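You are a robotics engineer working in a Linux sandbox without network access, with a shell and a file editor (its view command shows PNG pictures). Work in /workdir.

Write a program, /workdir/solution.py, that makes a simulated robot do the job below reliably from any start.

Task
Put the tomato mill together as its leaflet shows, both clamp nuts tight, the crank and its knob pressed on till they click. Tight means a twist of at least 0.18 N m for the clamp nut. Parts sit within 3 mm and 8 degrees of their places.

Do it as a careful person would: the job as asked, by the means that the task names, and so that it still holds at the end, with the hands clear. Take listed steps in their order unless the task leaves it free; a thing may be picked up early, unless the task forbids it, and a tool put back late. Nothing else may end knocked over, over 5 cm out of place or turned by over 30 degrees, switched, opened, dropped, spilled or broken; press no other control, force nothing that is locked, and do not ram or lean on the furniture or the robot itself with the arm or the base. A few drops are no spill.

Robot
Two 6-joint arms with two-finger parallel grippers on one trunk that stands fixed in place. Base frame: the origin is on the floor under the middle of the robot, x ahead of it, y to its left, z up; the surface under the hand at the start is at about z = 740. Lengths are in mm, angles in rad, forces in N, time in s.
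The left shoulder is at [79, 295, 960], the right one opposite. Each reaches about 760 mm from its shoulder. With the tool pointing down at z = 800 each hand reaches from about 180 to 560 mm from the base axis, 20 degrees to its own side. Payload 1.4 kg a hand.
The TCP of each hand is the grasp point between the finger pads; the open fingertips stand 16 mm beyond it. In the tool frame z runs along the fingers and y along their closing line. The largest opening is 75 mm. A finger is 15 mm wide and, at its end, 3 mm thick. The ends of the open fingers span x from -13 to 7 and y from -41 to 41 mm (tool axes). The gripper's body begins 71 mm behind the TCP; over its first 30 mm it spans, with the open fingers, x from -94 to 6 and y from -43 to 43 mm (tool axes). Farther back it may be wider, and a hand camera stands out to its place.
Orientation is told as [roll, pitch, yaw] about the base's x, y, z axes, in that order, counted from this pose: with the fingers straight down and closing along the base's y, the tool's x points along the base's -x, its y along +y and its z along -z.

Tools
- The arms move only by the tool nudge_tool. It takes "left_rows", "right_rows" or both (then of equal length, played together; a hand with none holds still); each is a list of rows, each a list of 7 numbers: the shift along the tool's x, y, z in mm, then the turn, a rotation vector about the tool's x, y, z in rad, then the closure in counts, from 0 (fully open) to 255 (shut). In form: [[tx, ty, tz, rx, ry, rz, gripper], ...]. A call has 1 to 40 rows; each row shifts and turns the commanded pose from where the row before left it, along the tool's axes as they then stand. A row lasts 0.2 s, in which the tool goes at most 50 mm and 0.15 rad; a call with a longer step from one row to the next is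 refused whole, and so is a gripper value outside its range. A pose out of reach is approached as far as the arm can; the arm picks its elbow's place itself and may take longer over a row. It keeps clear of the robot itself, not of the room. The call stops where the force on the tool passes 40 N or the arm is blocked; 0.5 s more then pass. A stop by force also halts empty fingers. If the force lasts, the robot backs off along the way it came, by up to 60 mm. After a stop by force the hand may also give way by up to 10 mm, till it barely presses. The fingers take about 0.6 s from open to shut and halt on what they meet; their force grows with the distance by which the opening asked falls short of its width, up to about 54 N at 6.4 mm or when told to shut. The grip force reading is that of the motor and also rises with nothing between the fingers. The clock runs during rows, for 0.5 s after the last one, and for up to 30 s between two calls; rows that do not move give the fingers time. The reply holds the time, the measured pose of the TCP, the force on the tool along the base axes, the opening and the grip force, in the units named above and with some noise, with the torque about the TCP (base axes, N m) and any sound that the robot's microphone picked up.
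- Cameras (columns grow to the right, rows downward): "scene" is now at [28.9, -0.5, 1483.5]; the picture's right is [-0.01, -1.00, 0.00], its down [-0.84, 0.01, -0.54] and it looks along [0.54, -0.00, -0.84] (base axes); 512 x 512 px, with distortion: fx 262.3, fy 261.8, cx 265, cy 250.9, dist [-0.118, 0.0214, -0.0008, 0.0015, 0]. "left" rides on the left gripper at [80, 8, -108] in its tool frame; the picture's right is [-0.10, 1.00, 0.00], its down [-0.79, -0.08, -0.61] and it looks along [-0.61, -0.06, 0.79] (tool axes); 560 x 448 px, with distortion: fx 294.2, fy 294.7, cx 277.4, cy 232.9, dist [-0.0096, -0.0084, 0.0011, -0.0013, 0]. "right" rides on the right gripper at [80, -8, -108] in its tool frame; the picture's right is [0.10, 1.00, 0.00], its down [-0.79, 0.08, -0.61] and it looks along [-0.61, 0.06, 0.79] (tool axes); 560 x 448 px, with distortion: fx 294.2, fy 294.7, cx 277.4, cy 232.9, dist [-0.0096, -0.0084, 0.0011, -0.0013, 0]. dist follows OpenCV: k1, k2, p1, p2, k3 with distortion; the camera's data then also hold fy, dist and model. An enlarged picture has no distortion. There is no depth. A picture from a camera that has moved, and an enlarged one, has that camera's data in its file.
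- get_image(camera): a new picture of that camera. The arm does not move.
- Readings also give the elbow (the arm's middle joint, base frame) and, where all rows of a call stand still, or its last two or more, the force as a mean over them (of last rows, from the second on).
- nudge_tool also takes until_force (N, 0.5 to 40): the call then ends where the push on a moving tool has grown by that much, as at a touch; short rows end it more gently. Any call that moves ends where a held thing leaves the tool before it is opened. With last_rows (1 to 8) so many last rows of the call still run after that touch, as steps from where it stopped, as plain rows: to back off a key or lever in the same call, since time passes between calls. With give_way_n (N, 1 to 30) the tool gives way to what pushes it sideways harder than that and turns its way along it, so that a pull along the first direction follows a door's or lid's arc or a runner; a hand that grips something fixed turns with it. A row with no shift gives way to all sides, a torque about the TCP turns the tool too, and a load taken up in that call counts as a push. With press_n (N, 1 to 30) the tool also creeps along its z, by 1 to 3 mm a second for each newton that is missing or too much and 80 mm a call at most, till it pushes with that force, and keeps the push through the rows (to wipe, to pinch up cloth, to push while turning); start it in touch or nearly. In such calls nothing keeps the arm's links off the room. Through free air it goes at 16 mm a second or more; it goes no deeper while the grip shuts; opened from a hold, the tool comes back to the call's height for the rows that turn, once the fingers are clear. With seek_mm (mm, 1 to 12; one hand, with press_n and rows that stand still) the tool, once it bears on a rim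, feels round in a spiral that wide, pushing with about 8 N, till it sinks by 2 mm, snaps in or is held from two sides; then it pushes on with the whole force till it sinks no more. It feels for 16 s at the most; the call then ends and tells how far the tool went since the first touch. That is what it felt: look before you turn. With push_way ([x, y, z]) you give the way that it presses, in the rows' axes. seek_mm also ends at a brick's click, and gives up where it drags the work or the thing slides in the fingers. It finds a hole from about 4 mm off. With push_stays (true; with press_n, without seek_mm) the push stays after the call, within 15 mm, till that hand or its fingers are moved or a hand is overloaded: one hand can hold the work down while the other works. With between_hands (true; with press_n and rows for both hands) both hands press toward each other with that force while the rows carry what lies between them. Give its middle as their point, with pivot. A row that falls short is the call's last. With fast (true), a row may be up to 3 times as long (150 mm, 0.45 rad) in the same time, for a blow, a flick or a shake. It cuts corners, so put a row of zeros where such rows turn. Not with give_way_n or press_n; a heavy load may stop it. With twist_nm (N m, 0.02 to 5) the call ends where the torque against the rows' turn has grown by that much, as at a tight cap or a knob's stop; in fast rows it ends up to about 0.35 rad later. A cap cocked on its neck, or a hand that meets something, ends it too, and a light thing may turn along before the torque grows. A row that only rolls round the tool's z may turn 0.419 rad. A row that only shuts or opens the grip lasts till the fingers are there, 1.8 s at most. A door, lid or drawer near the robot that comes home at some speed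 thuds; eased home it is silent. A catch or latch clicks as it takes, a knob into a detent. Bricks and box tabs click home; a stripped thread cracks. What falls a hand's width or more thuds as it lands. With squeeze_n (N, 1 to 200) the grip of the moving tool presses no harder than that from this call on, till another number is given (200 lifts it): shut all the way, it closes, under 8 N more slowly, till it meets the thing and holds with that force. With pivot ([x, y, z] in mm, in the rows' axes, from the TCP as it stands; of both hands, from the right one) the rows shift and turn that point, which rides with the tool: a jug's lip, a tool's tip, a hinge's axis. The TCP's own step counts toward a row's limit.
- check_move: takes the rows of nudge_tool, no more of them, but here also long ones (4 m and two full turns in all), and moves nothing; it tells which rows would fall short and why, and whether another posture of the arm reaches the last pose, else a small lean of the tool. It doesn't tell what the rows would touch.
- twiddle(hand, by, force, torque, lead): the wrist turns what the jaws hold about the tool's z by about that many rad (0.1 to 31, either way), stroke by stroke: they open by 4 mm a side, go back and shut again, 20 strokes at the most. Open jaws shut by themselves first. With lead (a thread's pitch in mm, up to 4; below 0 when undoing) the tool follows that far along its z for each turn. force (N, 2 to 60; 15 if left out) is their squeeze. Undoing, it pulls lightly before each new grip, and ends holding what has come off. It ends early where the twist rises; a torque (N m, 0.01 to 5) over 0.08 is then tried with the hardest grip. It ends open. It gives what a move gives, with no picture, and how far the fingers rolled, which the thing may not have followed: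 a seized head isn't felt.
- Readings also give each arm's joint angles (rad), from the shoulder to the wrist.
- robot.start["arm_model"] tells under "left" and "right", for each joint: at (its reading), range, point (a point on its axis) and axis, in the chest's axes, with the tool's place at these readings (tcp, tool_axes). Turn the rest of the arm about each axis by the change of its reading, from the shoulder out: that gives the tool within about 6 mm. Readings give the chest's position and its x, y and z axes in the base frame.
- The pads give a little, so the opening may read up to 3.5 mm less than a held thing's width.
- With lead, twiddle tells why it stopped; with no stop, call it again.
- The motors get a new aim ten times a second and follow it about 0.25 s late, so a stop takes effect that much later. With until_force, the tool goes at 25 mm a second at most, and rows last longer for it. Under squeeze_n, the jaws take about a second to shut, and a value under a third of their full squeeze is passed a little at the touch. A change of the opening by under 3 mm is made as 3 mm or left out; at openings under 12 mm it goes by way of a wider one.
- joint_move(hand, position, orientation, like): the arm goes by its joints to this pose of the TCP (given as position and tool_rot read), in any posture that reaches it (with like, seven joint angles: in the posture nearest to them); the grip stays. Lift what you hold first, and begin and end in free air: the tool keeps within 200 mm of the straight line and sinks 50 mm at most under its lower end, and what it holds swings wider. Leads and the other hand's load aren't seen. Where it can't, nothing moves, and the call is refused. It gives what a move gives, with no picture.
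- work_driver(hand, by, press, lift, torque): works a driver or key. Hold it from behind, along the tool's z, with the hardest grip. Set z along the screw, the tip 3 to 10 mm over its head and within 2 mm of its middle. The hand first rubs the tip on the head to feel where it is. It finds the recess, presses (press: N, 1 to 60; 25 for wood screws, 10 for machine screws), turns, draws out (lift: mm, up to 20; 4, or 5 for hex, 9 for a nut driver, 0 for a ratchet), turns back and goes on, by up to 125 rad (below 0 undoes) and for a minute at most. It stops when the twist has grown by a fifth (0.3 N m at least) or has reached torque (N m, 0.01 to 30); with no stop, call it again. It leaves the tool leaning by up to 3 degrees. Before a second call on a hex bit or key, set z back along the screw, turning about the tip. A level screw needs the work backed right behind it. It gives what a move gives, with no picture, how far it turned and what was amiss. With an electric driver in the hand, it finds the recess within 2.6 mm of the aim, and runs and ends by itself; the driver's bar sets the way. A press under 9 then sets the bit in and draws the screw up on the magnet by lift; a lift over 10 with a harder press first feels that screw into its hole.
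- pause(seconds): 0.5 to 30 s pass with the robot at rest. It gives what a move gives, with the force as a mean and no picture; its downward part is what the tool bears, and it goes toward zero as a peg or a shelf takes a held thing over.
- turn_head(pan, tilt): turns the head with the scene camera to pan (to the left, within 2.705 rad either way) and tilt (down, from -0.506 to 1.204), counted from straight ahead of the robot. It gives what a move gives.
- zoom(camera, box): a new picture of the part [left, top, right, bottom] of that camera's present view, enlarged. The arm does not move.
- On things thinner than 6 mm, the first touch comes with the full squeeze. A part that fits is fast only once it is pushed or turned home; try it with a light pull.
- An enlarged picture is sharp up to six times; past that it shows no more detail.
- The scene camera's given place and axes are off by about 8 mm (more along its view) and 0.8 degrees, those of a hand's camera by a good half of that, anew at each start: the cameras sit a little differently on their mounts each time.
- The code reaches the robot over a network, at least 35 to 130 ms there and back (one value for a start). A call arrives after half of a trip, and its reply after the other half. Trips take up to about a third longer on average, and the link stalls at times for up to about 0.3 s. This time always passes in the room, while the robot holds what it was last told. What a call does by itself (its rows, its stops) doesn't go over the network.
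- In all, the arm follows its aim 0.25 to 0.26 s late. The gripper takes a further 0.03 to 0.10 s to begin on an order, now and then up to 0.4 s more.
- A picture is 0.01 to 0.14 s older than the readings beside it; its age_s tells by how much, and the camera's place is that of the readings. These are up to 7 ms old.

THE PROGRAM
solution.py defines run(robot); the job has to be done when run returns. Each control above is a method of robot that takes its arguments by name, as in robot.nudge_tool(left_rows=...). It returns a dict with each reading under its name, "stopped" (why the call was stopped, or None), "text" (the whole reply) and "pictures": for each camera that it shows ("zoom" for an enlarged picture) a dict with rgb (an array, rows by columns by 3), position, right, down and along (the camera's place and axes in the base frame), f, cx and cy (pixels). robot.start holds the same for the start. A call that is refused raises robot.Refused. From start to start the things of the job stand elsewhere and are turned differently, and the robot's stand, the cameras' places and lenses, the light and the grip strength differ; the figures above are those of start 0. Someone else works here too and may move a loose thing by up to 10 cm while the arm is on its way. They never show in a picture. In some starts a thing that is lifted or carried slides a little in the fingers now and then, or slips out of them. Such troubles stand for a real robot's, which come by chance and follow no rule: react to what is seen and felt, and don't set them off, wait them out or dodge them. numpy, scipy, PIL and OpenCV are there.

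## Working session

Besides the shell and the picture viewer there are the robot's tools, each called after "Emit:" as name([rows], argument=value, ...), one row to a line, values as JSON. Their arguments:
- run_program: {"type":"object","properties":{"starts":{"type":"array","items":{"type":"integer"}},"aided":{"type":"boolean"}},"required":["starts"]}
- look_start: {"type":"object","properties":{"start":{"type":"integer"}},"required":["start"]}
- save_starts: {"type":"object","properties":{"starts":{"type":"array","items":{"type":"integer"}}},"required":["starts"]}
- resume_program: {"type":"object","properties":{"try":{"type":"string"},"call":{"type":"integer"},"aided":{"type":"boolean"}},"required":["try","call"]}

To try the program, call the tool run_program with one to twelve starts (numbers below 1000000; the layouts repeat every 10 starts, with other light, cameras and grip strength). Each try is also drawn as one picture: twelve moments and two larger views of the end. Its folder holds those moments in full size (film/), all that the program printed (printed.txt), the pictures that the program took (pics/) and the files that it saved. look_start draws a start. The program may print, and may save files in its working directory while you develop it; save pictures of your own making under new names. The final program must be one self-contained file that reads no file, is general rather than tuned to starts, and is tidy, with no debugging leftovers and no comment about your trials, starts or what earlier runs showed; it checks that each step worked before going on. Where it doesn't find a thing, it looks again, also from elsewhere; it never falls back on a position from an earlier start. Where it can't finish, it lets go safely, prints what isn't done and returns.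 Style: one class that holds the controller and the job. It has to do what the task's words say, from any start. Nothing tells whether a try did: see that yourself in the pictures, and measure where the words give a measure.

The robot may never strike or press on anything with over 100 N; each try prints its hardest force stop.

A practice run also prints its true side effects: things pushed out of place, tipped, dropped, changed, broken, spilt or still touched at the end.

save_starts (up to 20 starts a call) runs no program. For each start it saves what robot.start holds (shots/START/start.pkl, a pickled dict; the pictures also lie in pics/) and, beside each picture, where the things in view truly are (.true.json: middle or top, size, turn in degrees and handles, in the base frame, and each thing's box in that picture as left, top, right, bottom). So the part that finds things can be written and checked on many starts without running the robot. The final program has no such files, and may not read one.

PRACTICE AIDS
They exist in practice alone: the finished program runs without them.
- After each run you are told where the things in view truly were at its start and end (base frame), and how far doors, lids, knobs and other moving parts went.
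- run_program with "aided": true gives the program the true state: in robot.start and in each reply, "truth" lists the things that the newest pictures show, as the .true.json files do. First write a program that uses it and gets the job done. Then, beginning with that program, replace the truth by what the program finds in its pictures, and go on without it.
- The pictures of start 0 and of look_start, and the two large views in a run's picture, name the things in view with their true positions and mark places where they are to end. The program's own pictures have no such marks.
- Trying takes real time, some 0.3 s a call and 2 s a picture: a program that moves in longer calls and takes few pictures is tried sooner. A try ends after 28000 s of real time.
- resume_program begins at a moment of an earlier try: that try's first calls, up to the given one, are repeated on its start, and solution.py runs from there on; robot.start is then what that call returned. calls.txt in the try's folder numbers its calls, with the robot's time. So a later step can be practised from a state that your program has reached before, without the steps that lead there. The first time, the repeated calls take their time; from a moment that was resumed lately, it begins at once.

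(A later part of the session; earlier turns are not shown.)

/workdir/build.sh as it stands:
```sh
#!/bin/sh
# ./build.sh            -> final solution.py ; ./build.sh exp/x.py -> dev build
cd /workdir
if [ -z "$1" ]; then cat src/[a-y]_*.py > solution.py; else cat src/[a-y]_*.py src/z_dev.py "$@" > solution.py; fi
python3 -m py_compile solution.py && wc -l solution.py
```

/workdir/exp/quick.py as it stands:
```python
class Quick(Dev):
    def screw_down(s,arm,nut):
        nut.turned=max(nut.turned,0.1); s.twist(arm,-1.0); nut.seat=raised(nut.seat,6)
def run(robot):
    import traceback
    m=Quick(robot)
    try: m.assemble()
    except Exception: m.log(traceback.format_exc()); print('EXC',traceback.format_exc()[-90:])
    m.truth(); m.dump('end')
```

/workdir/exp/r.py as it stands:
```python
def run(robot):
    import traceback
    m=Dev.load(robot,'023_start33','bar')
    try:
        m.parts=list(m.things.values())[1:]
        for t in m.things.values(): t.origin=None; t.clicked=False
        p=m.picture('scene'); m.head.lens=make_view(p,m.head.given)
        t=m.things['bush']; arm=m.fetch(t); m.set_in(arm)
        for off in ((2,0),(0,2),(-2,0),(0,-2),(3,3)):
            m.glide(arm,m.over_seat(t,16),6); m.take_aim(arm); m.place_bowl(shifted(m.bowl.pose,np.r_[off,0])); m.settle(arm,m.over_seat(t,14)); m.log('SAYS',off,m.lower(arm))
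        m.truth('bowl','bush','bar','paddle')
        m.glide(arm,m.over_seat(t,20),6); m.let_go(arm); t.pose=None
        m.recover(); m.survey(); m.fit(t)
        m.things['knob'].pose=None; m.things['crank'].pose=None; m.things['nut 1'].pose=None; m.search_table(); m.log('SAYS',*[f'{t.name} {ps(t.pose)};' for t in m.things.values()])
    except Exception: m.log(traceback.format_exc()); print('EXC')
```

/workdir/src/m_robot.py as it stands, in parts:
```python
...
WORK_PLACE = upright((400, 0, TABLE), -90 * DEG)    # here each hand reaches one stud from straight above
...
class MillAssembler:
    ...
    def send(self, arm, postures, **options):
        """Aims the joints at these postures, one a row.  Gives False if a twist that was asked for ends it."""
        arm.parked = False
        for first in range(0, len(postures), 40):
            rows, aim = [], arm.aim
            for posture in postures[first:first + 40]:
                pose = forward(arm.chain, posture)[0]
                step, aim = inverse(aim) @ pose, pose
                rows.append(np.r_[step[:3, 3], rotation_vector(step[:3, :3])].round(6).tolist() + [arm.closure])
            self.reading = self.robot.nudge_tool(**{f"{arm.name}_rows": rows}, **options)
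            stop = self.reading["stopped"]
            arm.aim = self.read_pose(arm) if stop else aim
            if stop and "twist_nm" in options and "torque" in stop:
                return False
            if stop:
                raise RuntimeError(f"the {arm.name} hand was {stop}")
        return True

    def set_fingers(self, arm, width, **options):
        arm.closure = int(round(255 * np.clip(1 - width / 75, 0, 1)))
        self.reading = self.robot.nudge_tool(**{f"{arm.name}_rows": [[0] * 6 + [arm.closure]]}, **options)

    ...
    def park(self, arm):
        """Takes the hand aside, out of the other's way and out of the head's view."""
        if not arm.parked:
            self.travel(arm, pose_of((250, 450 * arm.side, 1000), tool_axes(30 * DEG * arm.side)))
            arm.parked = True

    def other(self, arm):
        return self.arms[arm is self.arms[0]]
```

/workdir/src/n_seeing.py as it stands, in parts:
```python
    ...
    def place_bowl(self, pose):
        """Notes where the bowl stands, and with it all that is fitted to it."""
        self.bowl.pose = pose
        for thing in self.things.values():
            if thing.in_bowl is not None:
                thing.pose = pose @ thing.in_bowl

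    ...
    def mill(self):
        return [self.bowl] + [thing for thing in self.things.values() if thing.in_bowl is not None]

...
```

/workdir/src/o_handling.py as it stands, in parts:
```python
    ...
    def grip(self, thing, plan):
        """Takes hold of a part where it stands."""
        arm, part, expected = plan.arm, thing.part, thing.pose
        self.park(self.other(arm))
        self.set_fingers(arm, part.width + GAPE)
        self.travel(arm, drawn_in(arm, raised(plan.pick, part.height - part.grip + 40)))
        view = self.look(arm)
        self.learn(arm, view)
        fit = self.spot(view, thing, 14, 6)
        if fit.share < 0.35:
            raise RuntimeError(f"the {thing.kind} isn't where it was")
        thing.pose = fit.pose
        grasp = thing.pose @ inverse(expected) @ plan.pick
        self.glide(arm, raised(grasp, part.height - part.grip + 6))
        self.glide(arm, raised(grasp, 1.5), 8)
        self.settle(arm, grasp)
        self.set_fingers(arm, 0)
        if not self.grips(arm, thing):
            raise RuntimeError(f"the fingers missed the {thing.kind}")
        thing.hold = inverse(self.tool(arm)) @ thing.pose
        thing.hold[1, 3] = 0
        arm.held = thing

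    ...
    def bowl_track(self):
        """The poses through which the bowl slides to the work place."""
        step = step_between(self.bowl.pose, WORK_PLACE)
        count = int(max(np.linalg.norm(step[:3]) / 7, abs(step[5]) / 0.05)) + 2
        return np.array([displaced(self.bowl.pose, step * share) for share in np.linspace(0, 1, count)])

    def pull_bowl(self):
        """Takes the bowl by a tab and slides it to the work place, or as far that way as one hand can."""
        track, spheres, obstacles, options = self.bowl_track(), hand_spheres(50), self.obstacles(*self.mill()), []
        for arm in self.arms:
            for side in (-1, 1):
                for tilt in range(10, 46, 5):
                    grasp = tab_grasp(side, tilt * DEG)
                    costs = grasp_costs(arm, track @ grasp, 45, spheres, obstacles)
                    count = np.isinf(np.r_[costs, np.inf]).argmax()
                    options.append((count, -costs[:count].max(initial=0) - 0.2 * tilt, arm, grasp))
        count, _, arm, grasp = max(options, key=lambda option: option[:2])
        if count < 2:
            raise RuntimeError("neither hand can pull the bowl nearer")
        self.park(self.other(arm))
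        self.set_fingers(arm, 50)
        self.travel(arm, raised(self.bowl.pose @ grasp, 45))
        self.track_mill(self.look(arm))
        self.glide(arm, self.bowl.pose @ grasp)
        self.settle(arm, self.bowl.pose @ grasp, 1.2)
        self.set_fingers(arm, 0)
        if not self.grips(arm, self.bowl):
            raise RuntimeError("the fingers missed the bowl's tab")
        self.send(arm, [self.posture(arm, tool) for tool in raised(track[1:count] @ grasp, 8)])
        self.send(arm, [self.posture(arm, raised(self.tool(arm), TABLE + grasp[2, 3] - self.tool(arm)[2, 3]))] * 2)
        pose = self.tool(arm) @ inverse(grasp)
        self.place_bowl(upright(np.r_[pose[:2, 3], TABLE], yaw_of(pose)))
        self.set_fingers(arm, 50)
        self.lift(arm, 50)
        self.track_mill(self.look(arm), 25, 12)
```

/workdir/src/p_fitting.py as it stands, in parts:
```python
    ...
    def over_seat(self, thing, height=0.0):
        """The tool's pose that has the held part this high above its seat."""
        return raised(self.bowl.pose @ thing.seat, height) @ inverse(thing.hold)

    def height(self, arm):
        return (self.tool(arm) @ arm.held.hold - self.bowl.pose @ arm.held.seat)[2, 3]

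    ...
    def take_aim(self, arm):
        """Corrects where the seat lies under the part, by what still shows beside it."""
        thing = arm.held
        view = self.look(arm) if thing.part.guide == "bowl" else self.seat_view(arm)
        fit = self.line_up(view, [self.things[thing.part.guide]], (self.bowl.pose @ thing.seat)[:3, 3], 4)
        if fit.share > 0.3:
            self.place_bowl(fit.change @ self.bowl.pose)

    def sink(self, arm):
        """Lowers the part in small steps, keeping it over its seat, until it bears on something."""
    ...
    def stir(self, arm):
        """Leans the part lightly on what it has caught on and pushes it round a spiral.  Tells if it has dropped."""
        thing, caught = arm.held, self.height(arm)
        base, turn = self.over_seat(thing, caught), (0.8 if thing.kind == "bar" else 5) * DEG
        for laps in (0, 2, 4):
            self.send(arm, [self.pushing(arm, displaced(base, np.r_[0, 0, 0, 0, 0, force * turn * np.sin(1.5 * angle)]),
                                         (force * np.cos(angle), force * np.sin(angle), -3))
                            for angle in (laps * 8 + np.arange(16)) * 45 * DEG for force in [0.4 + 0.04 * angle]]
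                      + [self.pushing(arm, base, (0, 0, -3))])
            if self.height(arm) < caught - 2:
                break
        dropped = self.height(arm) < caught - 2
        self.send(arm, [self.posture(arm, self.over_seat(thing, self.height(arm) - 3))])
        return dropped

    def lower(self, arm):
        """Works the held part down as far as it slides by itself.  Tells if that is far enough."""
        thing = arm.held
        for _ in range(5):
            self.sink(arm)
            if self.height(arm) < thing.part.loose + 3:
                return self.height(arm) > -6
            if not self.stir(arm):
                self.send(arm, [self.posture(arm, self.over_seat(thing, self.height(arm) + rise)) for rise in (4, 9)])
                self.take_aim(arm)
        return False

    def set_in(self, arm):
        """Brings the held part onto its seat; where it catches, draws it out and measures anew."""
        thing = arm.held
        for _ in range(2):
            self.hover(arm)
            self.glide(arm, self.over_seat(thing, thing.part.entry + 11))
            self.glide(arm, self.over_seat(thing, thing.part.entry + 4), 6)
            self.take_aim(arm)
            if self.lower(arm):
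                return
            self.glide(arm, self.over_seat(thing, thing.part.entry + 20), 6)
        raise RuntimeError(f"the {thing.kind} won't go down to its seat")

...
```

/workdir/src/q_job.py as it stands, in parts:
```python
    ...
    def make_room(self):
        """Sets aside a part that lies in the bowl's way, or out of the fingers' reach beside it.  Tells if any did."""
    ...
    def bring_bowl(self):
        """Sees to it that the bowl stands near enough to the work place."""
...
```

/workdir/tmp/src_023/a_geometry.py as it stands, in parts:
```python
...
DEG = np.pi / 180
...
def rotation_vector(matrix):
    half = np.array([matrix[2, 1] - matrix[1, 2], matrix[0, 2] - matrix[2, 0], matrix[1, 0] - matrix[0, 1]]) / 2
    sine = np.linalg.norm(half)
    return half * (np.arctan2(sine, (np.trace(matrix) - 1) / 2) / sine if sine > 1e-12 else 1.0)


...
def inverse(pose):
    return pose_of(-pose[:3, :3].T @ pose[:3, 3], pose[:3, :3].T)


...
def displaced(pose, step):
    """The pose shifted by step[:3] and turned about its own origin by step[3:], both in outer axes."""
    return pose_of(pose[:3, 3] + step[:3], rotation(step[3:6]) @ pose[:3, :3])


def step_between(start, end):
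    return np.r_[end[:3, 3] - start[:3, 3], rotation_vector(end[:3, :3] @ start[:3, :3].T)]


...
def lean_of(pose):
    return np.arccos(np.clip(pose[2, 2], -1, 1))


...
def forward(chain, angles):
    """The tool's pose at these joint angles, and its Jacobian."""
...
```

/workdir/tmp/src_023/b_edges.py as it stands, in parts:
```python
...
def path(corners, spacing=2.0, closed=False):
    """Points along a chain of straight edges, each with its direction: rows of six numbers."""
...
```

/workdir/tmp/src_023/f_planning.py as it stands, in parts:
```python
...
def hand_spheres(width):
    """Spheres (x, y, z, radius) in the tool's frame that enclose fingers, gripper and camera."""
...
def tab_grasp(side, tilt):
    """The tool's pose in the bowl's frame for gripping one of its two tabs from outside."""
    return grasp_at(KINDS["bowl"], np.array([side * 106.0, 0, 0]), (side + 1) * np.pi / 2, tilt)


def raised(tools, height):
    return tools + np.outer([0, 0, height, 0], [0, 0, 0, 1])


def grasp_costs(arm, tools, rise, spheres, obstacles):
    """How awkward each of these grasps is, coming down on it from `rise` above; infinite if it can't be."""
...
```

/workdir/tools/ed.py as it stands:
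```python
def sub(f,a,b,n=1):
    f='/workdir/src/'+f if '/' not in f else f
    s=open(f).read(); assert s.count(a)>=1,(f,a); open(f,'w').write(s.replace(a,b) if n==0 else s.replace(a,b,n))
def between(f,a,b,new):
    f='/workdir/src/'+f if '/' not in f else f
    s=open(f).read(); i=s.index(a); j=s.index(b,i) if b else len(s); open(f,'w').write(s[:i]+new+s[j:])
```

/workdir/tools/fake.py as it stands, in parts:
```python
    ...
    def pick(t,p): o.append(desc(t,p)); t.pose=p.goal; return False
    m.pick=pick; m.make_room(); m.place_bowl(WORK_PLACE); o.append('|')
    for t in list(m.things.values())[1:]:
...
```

```bash
cd /workdir && grep -h SUNK runs/023_start34/log.txt runs/022*/log.txt | cut -c1-100; W=100 tools/l 025_start33 30 35 | sed 's/ Fm.*//; s/ t[0-9]* / /'; python3 - <<'EOF'
import sys; sys.path.insert(0,'tools')
from ed import *
between('m_robot.py','        arm.parked = False\n        for first','            stop = self.reading','''        arm.parked, aims = False, [arm.aim]
        for posture in postures:
            step = step_between(aims[-1], forward(arm.chain, posture)[0])
            count = int(max(np.linalg.norm(step[:3]) / 48, np.linalg.norm(step[3:]) / (0.43 if options.get("fast") else 0.145))) + 1
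            aims += [displaced(aims[-1], step * (k + 1) / count) for k in range(count)]
        steps = [inverse(start) @ end for start, end in zip(aims, aims[1:])]
        rows = [np.r_[step[:3, 3], rotation_vector(step[:3, :3])].round(6).tolist() + [arm.closure] for step in steps]
        for first in range(0, len(rows), 40):
            self.reading = self.robot.nudge_tool(**{f"{arm.name}_rows": rows[first:first + 40]}, **options)
''')
sub('m_robot.py','if stop else aim\n','if stop else aims[min(first + 40, len(rows))]\n')
between('p_fitting.py','        for _ in range(5):\n            self.sink','    def set_in','''        for _ in range(5):
            self.sink(arm)
            if self.height(arm) > thing.part.loose + 1.5 and self.stir(arm):
                continue
            if self.height(arm) < thing.part.loose + 3:
                return self.height(arm) > -6
            self.send(arm, [self.posture(arm, self.over_seat(thing, self.height(arm) + rise)) for rise in (4, 9)])
            self.take_aim(arm)
        return False

''')
sub('p_fitting.py','''        for laps in (0, 2, 4):''','''        for laps in (0, 2, 4) if caught > thing.part.loose + 3 else (0,):''')
sub('p_fitting.py','(0.8 if thing.kind == "bar" else 5)','(0.8 if thing.kind == "bar" else 4)')
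EOF
./build.sh exp/r.py
```

```text
113 t203 r279   SUNK disc height -0.7 miss [1.4 0.5 0.7 0.4 -0.5 -0.1]
144 t238 r318   SUNK paddle height -0.6 miss [0.4 0.3 0.6 -0.1 0.0 -0.1]
176 t272 r361   SUNK bar height 15.8 miss [0.7 -0.4 -15.8 -0.0 -0.1 0.2]
180 t278 r371   SUNK bar height -0.4 miss [0.6 -0.0 0.4 -0.0 -0.4 0.2]
212 t315 r421   SUNK bush height 0.9 miss [0.0 -0.2 -0.9 -0.0 0.0 0.1]
245 t353 r465   SUNK nut 1 height 4.3 miss [-0.0 -0.2 -4.3 -0.1 0.3 -0.1]
351 t584 r1121   SUNK nut 2 height 11.6 miss [-0.3 -0.0 -11.6 -0.1 -0.0 0.1]
354 t588 r1133   SUNK nut 2 height 5.9 miss [-0.9 0.4 -5.9 0.2 0.5 0.9]
42 t1019 r74   SUNK knob height 0.2 miss [-0.9 0.5 -0.2 -0.2 0.2 0.2]
30 mv1 r [398.7 4.5 881.1] y42.2 l14.7 lag [-1.1 -0.9 -6.0] F [0.4 0.0 2.6]
31 mv1 r [399.0 4.3 881.1] y42.2 l14.9 lag [-1.6 -0.9 -9.0] F [1.8 1.8 3.2]
31 SUNK bush height 7.7 miss [-0.6 -0.3 -7.7 -0.0 0.1 0.0]
32 mv17 r [397.4 2.3 876.4] y41.9 l14.0 lag [-4.0 -3.0 -5.2] F [2.1 3.0 1.7]
33 mv1 r [398.2 3.7 876.1] y42.2 l14.3 lag [0.2 0.2 -2.7] F [-2.9 -1.9 0.3]
33 STIR 1 True height 2.7
34 mv1 r [398.9 3.2 876.0] y42.1 l14.3 lag [-0.4 1.0 -7.6] F [0.7 0.7 3.9]
34 SUNK bush height 2.6 miss [-0.4 0.9 -2.6 0.3 -0.3 0.1]
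35 mv3 r [397.7 3.6 878.8] y42.2 l14.6 lag [0.3 1.4 3.0] F [1.6 1.9 0.5]
1819 solution.py
```

Emit:
resume_program(try="023_start33", call=200, aided=true)

```text
start 33: the program ran to its end; ended at 593 s after 175 calls; force stops 0; side effects: none; picture: runs/026_start33/film.png
truly, at the start (base frame, mm): tomato mill bowl middle [582.0, 24.0, 805.0], turned -90.0 degrees; sieve disc middle [356.0, -114.0, 751.0], turned -100.0 degrees; mill paddle middle [651.0, -195.0, 789.0], turned 110.0 degrees; bridge bar middle [456.0, -231.0, 754.0], turned -6.0 degrees; bearing bush middle [392.0, 41.0, 748.0], turned 104.0 degrees; clamp nut middle [420.0, -17.0, 747.0], turned 80.0 degrees; clamp nut middle [503.0, 220.0, 747.0], turned -34.0 degrees; mill crank middle [579.0, 225.0, 753.0], turned -80.0 degrees; crank knob middle [410.0, 213.0, 760.0], turned 64.0 degrees; wooden rest middle [456.0, -231.0, 746.0], turned -6.0 degrees; mozzarella slice middle [510.0, 392.0, 754.0], turned 90.0 degrees; mozzarella slice middle [507.0, 328.0, 754.0], turned -90.0 degrees; tomato half middle [576.0, 392.0, 756.0], turned 127.0 degrees
truly, at the end (base frame, mm): tomato mill bowl middle [450.0, 11.0, 805.0], turned -177.0 degrees; sieve disc middle [399.0, 8.0, 794.0], turned -99.0 degrees; mill paddle middle [399.0, 8.0, 834.0], turned -180.0 degrees; bridge bar middle [399.0, 8.0, 855.0], turned 93.0 degrees; bearing bush middle [399.0, 8.0, 858.0], turned 134.0 degrees; clamp nut middle [261.0, -157.0, 747.0], turned 10.0 degrees; clamp nut middle [503.0, 220.0, 747.0], turned -34.0 degrees; mill crank middle [579.0, 225.0, 753.0], turned -80.0 degrees; crank knob middle [410.0, 213.0, 760.0], turned 64.0 degrees; wooden rest middle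 [456.0, -231.0, 746.0], turned -6.0 degrees; mozzarella slice middle [510.0, 392.0, 754.0], turned 90.0 degrees; mozzarella slice middle [507.0, 328.0, 754.0], turned -90.0 degrees; tomato half middle [576.0, 392.0, 756.0], turned 127.0 degrees; sausage slice middle [573.0, 328.0, 754.0], turned -53.0 degrees
```

```bash
cd /workdir && W=420 tools/s 026; grep -E "TRUTH|SURVEY" runs/026*/log.txt | cut -c1-420; tail -n 6 runs/026*/log.txt | cut -c1-200
```

```text
== 026_start33

1 PICK bush right [279 159 740] y50 c 6.0 | 34 SUNK bush -1.2 | 45 SUNK bush -1.0 | 45 t353 r68 SAYS (2, 0) True | 56 SUNK bush -0.7 | 56 t362 r86 SAYS (0, 2) True | 66 SUNK bush 7.1 | 70 STIR 3 True 0.2 | 72 SUNK bush -0.8 | 72 t386 r139 SAYS (-2, 0) True | 82 SUNK bush 7.0 | 85 STIR 2 True 2.4 | 87 SUNK bush -0.8 | 87 t405 r183 SAYS (0, -2) True | 96 SUNK bush 6.7 | 98 STIR 1 True -0.5 | 100 SUNK bush -1.0 | 100 t419 r212 SAYS (3, 3) True | 132 SUNK bush 9.1 | 135 STIR 2 True 2.4 | 137 SUNK bush 1.1 | 142 IN BOWL bush [0.3 -0.5 109] y119  | 175 t593 r427 SAYS bowl [399 5.0 741] y-87.8; disc [398 3.8 784] y2.2; paddle [399 4.9 787] y-177.8; bar [398 4.6 853] y-88.4; bush [399 4.7 850] y32.1; nut 1 None; nut 2 [506 215 740] y10.5; crank [578 245 740] y-81.1; knob [415 208 740] y-0.0; | 
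101 t419 r214 TRUTH bowl [450 11] y-177 t0 z[740 870]; paddle [399 8] y-179 t0 z[786 883]; bar [398 7] y93 t0 z[853 858]; bush [399 8] y136 t0 z[850 867];
106 t423 r222 TRUTH bowl [450 11] y-177 t0 z[740 870]; disc [399 8] y-99 t0 z[783 806]; paddle [400 9] y-179 t0 z[786 883]; bar [399 8] y93 t0 z[853 858]; bush [400 9] y137 t5 z[856 876]; nut [261 -157] y10 t0 z[740 755]; nut [503 220] y-34 t0 z[740 755]; crank [579 225] y-80 t0 z[740 767]; knob [410 213] y64 t0 z[740 780];
116 t432 r248 SURVEY bowl [400.1 5.4 740.0] y-88.2 l0.0; disc [399.2 4.2 783.0] y1.7 l0.0; paddle [400.0 5.4 786.0] y-178.2 l0.0; bar [399.2 5.1 852.5] y-88.8 l0.0; bush None; nut 1 [259.6 -159.0 740.0] y9.8 l0.0; nut 2 [506.7 215.8 740.0] y10.5 l0.0; crank [577.4 246.3 740.0] y-81.0 l0.0; knob [413.8 209.8 740.0] y0.0 l0.0;
143 t486 r308 TRUTH bowl [450 11] y-177 t0 z[740 870]; bush [399 8] y134 t0 z[850 867];
172 t588 r422   mv17 l [249.6 449.8 999.7] y29.5 l0.4 lag [0.4 0.2 0.3 0.1 0.4 0.5] F [-1.7 0.0 -1.3] M [0.02 0.02 -0.01] Fm [] w 75.0 
173 t588 r422   grip r [251.4 -449.0 998.1] y-30.0 l0.1 lag [-1.4 -1.0 1.9 0.1 0.1 -0.0] F [0.8 -0.4 0.3] M [0.01 0.01 -0.05] Fm [0.7 -0.2 0.4] w 74.7 
174 t593 r425   mv17 r [289.3 -398.9 938.8] y69.3 l0.2 lag [0.7 -1.1 1.2 -0.0 -0.2 0.7] F [-0.4 -0.4 0.7] M [0.01 -0.01 0.00] Fm [] w 74.7 
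175 t593 r426   fit nut [260.1 -156.9 740.0] y10.2 l0.0 share 0.39 n185
175 t593 r426   fit nut [411.3 -228.8 740.0] y40.4 l0.0 share 0.13 n186
175 t593 r427 SAYS bowl [399.4 5.0 741.1] y-87.8 l0.0; disc [398.5 3.8 784.1] y2.2 l0.0; paddle [399.3 4.9 787.1] y-177.8 l0.0; bar [398.6 4.6 853.6] y-88.4 l0.0; bush [399.0 4.7 850.6] y32.1 l0.0; nu
```

```bash
cd /workdir
python3 tools/fits.py 026_start33 117-120 144-175 s=380 c=4 crop=0 o=0
```

```text
(no output)
```

View /workdir/tmp/a.png

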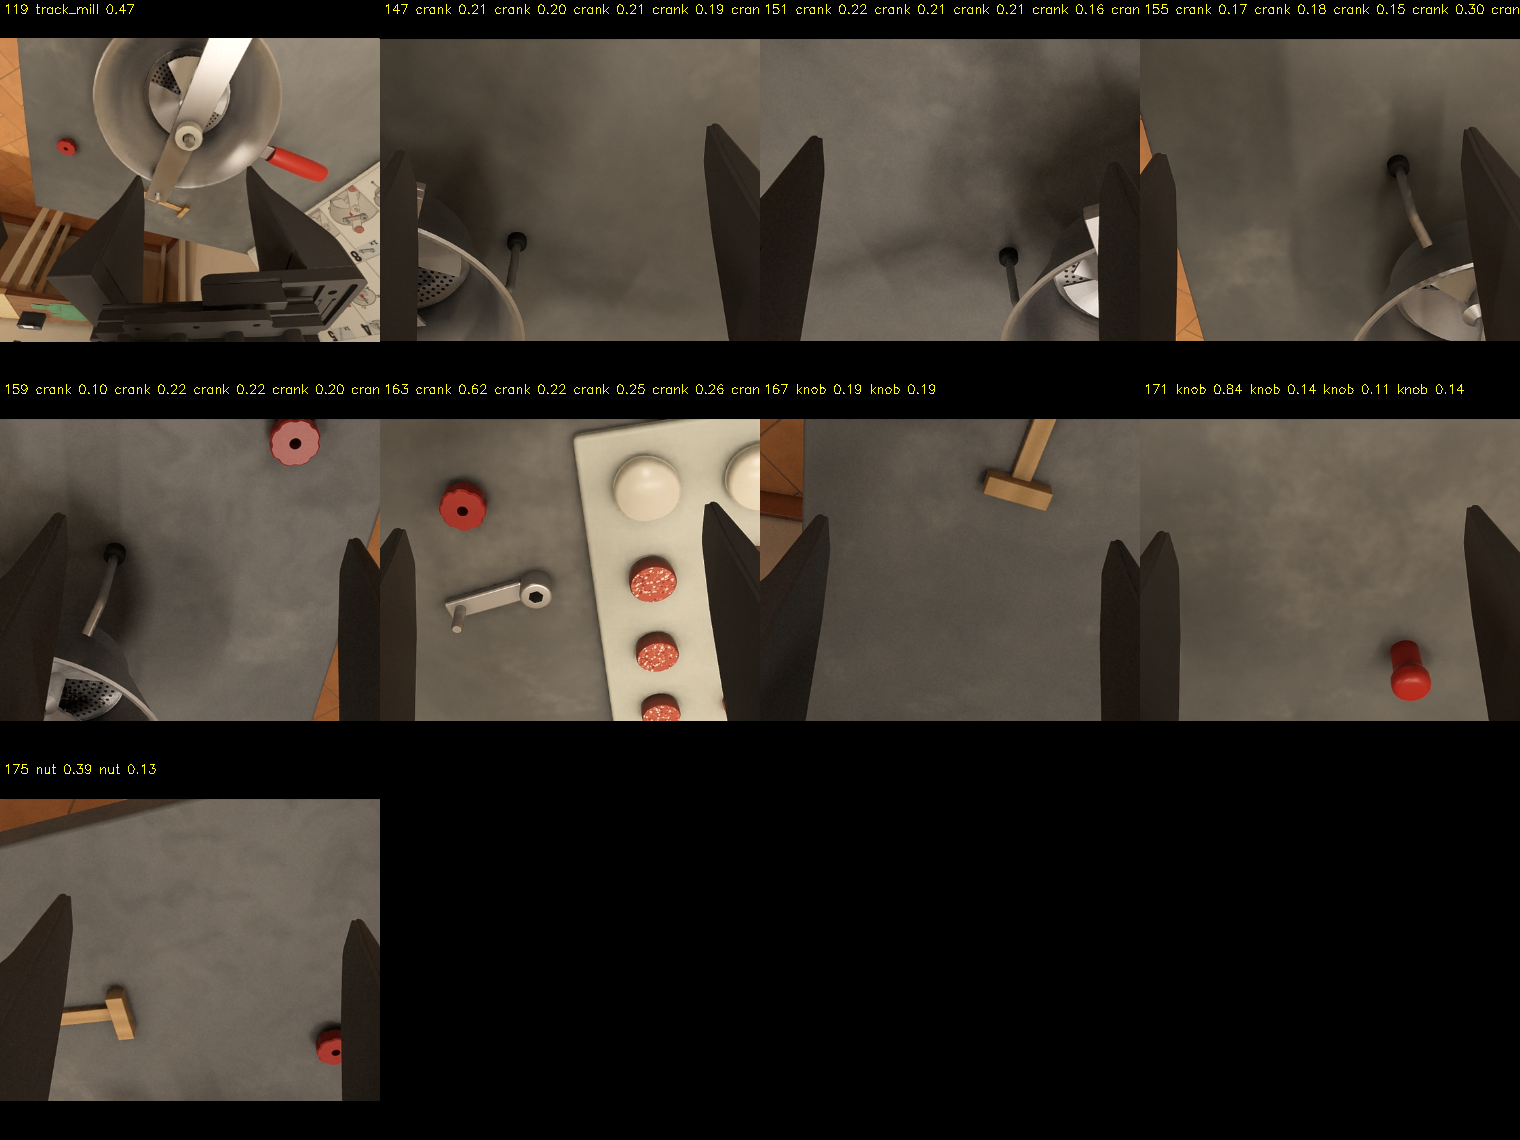

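```bash
cd /workdir && python3 - <<'EOF'
import sys; sys.path.insert(0,'tools')
from ed import *
between('o_handling.py','    def pull_bowl','        self.park(self.other(arm))\n        self.set_fingers(arm, 50)','''    def plan_pull(self):
        """The arm, its grasp of a tab and the part of the bowl's track that bring the bowl farthest."""
        track, spheres, obstacles, options = self.bowl_track(), hand_spheres(50), self.obstacles(*self.mill()), []
        for arm in self.arms:
            for side in (-1, 1):
                for tilt in range(10, 46, 5):
                    grasp = tab_grasp(side, tilt * DEG)
                    costs = grasp_costs(arm, track @ grasp, 45, spheres, obstacles)
                    count = np.isinf(np.r_[costs, np.inf]).argmax()
                    options.append((count, -costs[:count].max(initial=0) - 0.2 * tilt, arm, grasp))
        count, _, arm, grasp = max(options, key=lambda option: option[:2])
        if count < 2:
            raise RuntimeError("neither hand can pull the bowl nearer")
        return arm, grasp, track[1:count]

    def pull_bowl(self):
        """Takes the bowl by a tab and slides it to the work place, or as far that way as one hand can."""
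        arm, grasp, track = self.plan_pull()
''')
sub('o_handling.py','raised(track[1:count] @ grasp, 8)','raised(track @ grasp, 8)')
F='/workdir/tools/fake.py'
sub(F,"m.pick=pick; m.make_room(); m.place_bowl(WORK_PLACE); o.append('|')","""def pull():
        a,g,t=m.plan_pull(); o.append('PULL %s t%d %d/%d'%(a.name[0],round(180-lean_of(g)/DEG),len(t),len(m.bowl_track())-1)); m.place_bowl(t[-1])
    m.pick=pick; m.put_down=m.survey=lambda *a:None; m.pull_bowl=pull; m.bring_bowl(); o.append('|')""")
EOF
(python3 tools/fake.py 0 1 2 3 4 & python3 tools/fake.py 5 6 7 8 9; wait) 2>&1 | cut -c1-400
```

```text
5 3s nut 1 r t30 (426,-23)>(340,-200) c12; PULL l t20 32/32; |; disc:r15 c6; paddle:r40 c17; bar:r10 c8; bush:l15 c6; nut 1:r0 c12; nut 2:l0 c21; crank:l15 c21; knob:l10 c4
6 2s knob l t0 (361,38)>(360,260) c0; bush r t0 (374,-96)>(260,-140) c3; PULL l t35 32/32; |; disc:r15 c6; paddle:r20 c8; bar:r10 c8; bush:l15 c6; nut 1:l0 c12; nut 2:l0 c14; crank:l15 c13; knob:l10 c4
7 2s bush l t0 (330,104)>(279,160) c1; disc r t0 (460,-149)>(300,-200) c0; PULL l t10 32/32; |; disc:r15 c6; paddle:r30 c14; bar:r10 c8; bush:r15 c6; nut 1 l t30 (645,276)>(380,380) c12; nut 1:l0 c12; nut 2:l0 c28; crank:l15 c13; knob:l10 c4
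8 2s nut 1 l t0 (349,98)>(340,200) c0; bush l t0 (367,46)>(380,279) c4; nut 2 r t0 (382,-113)>(420,-200) c4; PULL l t15 29/29; |; disc:r15 c6; paddle:r40 c16; bar:r10 c8; bush:l15 c6; nut 1:l0 c12; nut 2:r0 c12; crank:l15 c19; knob:r10 c4
9 3s disc r t0 (343,-8)>(300,-219) c0; PULL l t20 32/32; |; disc:r15 c7; paddle:r10 c4; bar:r10 c8; bush:l15 c19; nut 1 l t0 (339,222)>(260,-100) c0; nut 1:r0 c16; nut 2 l t25 (624,254)>(380,300) c11; nut 2:l0 c12; crank:l0 c16; knob r t30 (622,-160)>(419,-220) c12; knob:r10 c4
0 5s nut 1 l t15 (367,111)>(260,-160) c6; bush r t0 (421,-44)>(320,-240) c5; disc l t35 (446,-146)>(339,379) c14; PULL l t15 33/33; |; disc:l15 c6; paddle:r45 c19; bar:r10 c8; bush:r15 c6; nut 1:r0 c12; nut 2:l0 c15; crank:l15 c10; knob:l10 c4
1 5s disc r t0 (353,-139)>(340,-240) c1; knob l t0 (360,104)>(260,140) c0; bush r t0 (405,-15)>(260,-140) c0; PULL l t35 33/33; |; disc:r15 c6; paddle:r10 c7; bar:r15 c8; bush:l15 c6; nut 1 l t35 (656,172)>(379,320) c15; nut 1:l0 c12; nut 2:l0 c12; crank:l15 c6; knob:r10 c4
2 3s nut 1 r t0 (309,-75)>(280,-179) c0; bush l t5 (378,-44)>(280,160) c2; PULL r t10 19/34; PULL l t10 15/15; |; disc:r15 c6; paddle:r25 c10; bar:r10 c8; bush:r15 c6; nut 1:r0 c12; nut 2:l0 c19; crank l t25 (593,147)>(380,340) c13; crank:l15 c8; knob:l10 c4
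3 5s disc l t15 (356,-114)>(340,320) c6; bush l t0 (392,41)>(320,179) c2; nut 1 r t0 (420,-17)>(260,-160) c9; PULL l t30 32/32; |; disc:l15 c6; paddle:r40 c16; bar:r10 c8; bush:l15 c6; nut 1:r0 c12; nut 2:l0 c12; crank:l15 c9; knob:l10 c4
4 2s nut 2 r t0 (329,-12)>(400,-319) c0; bush l t0 (362,132)>(320,180) c0; PULL l t15 33/33; |; disc:r15 c6; paddle:r20 c9; bar:r25 c15; bush:l15 c6; nut 1:l0 c16; nut 2:r0 c12; crank:l15 c13; knob:l10 c4
```

```bash
cd /workdir && ./build.sh exp/quick.py
```

```text
1818 solution.py
```

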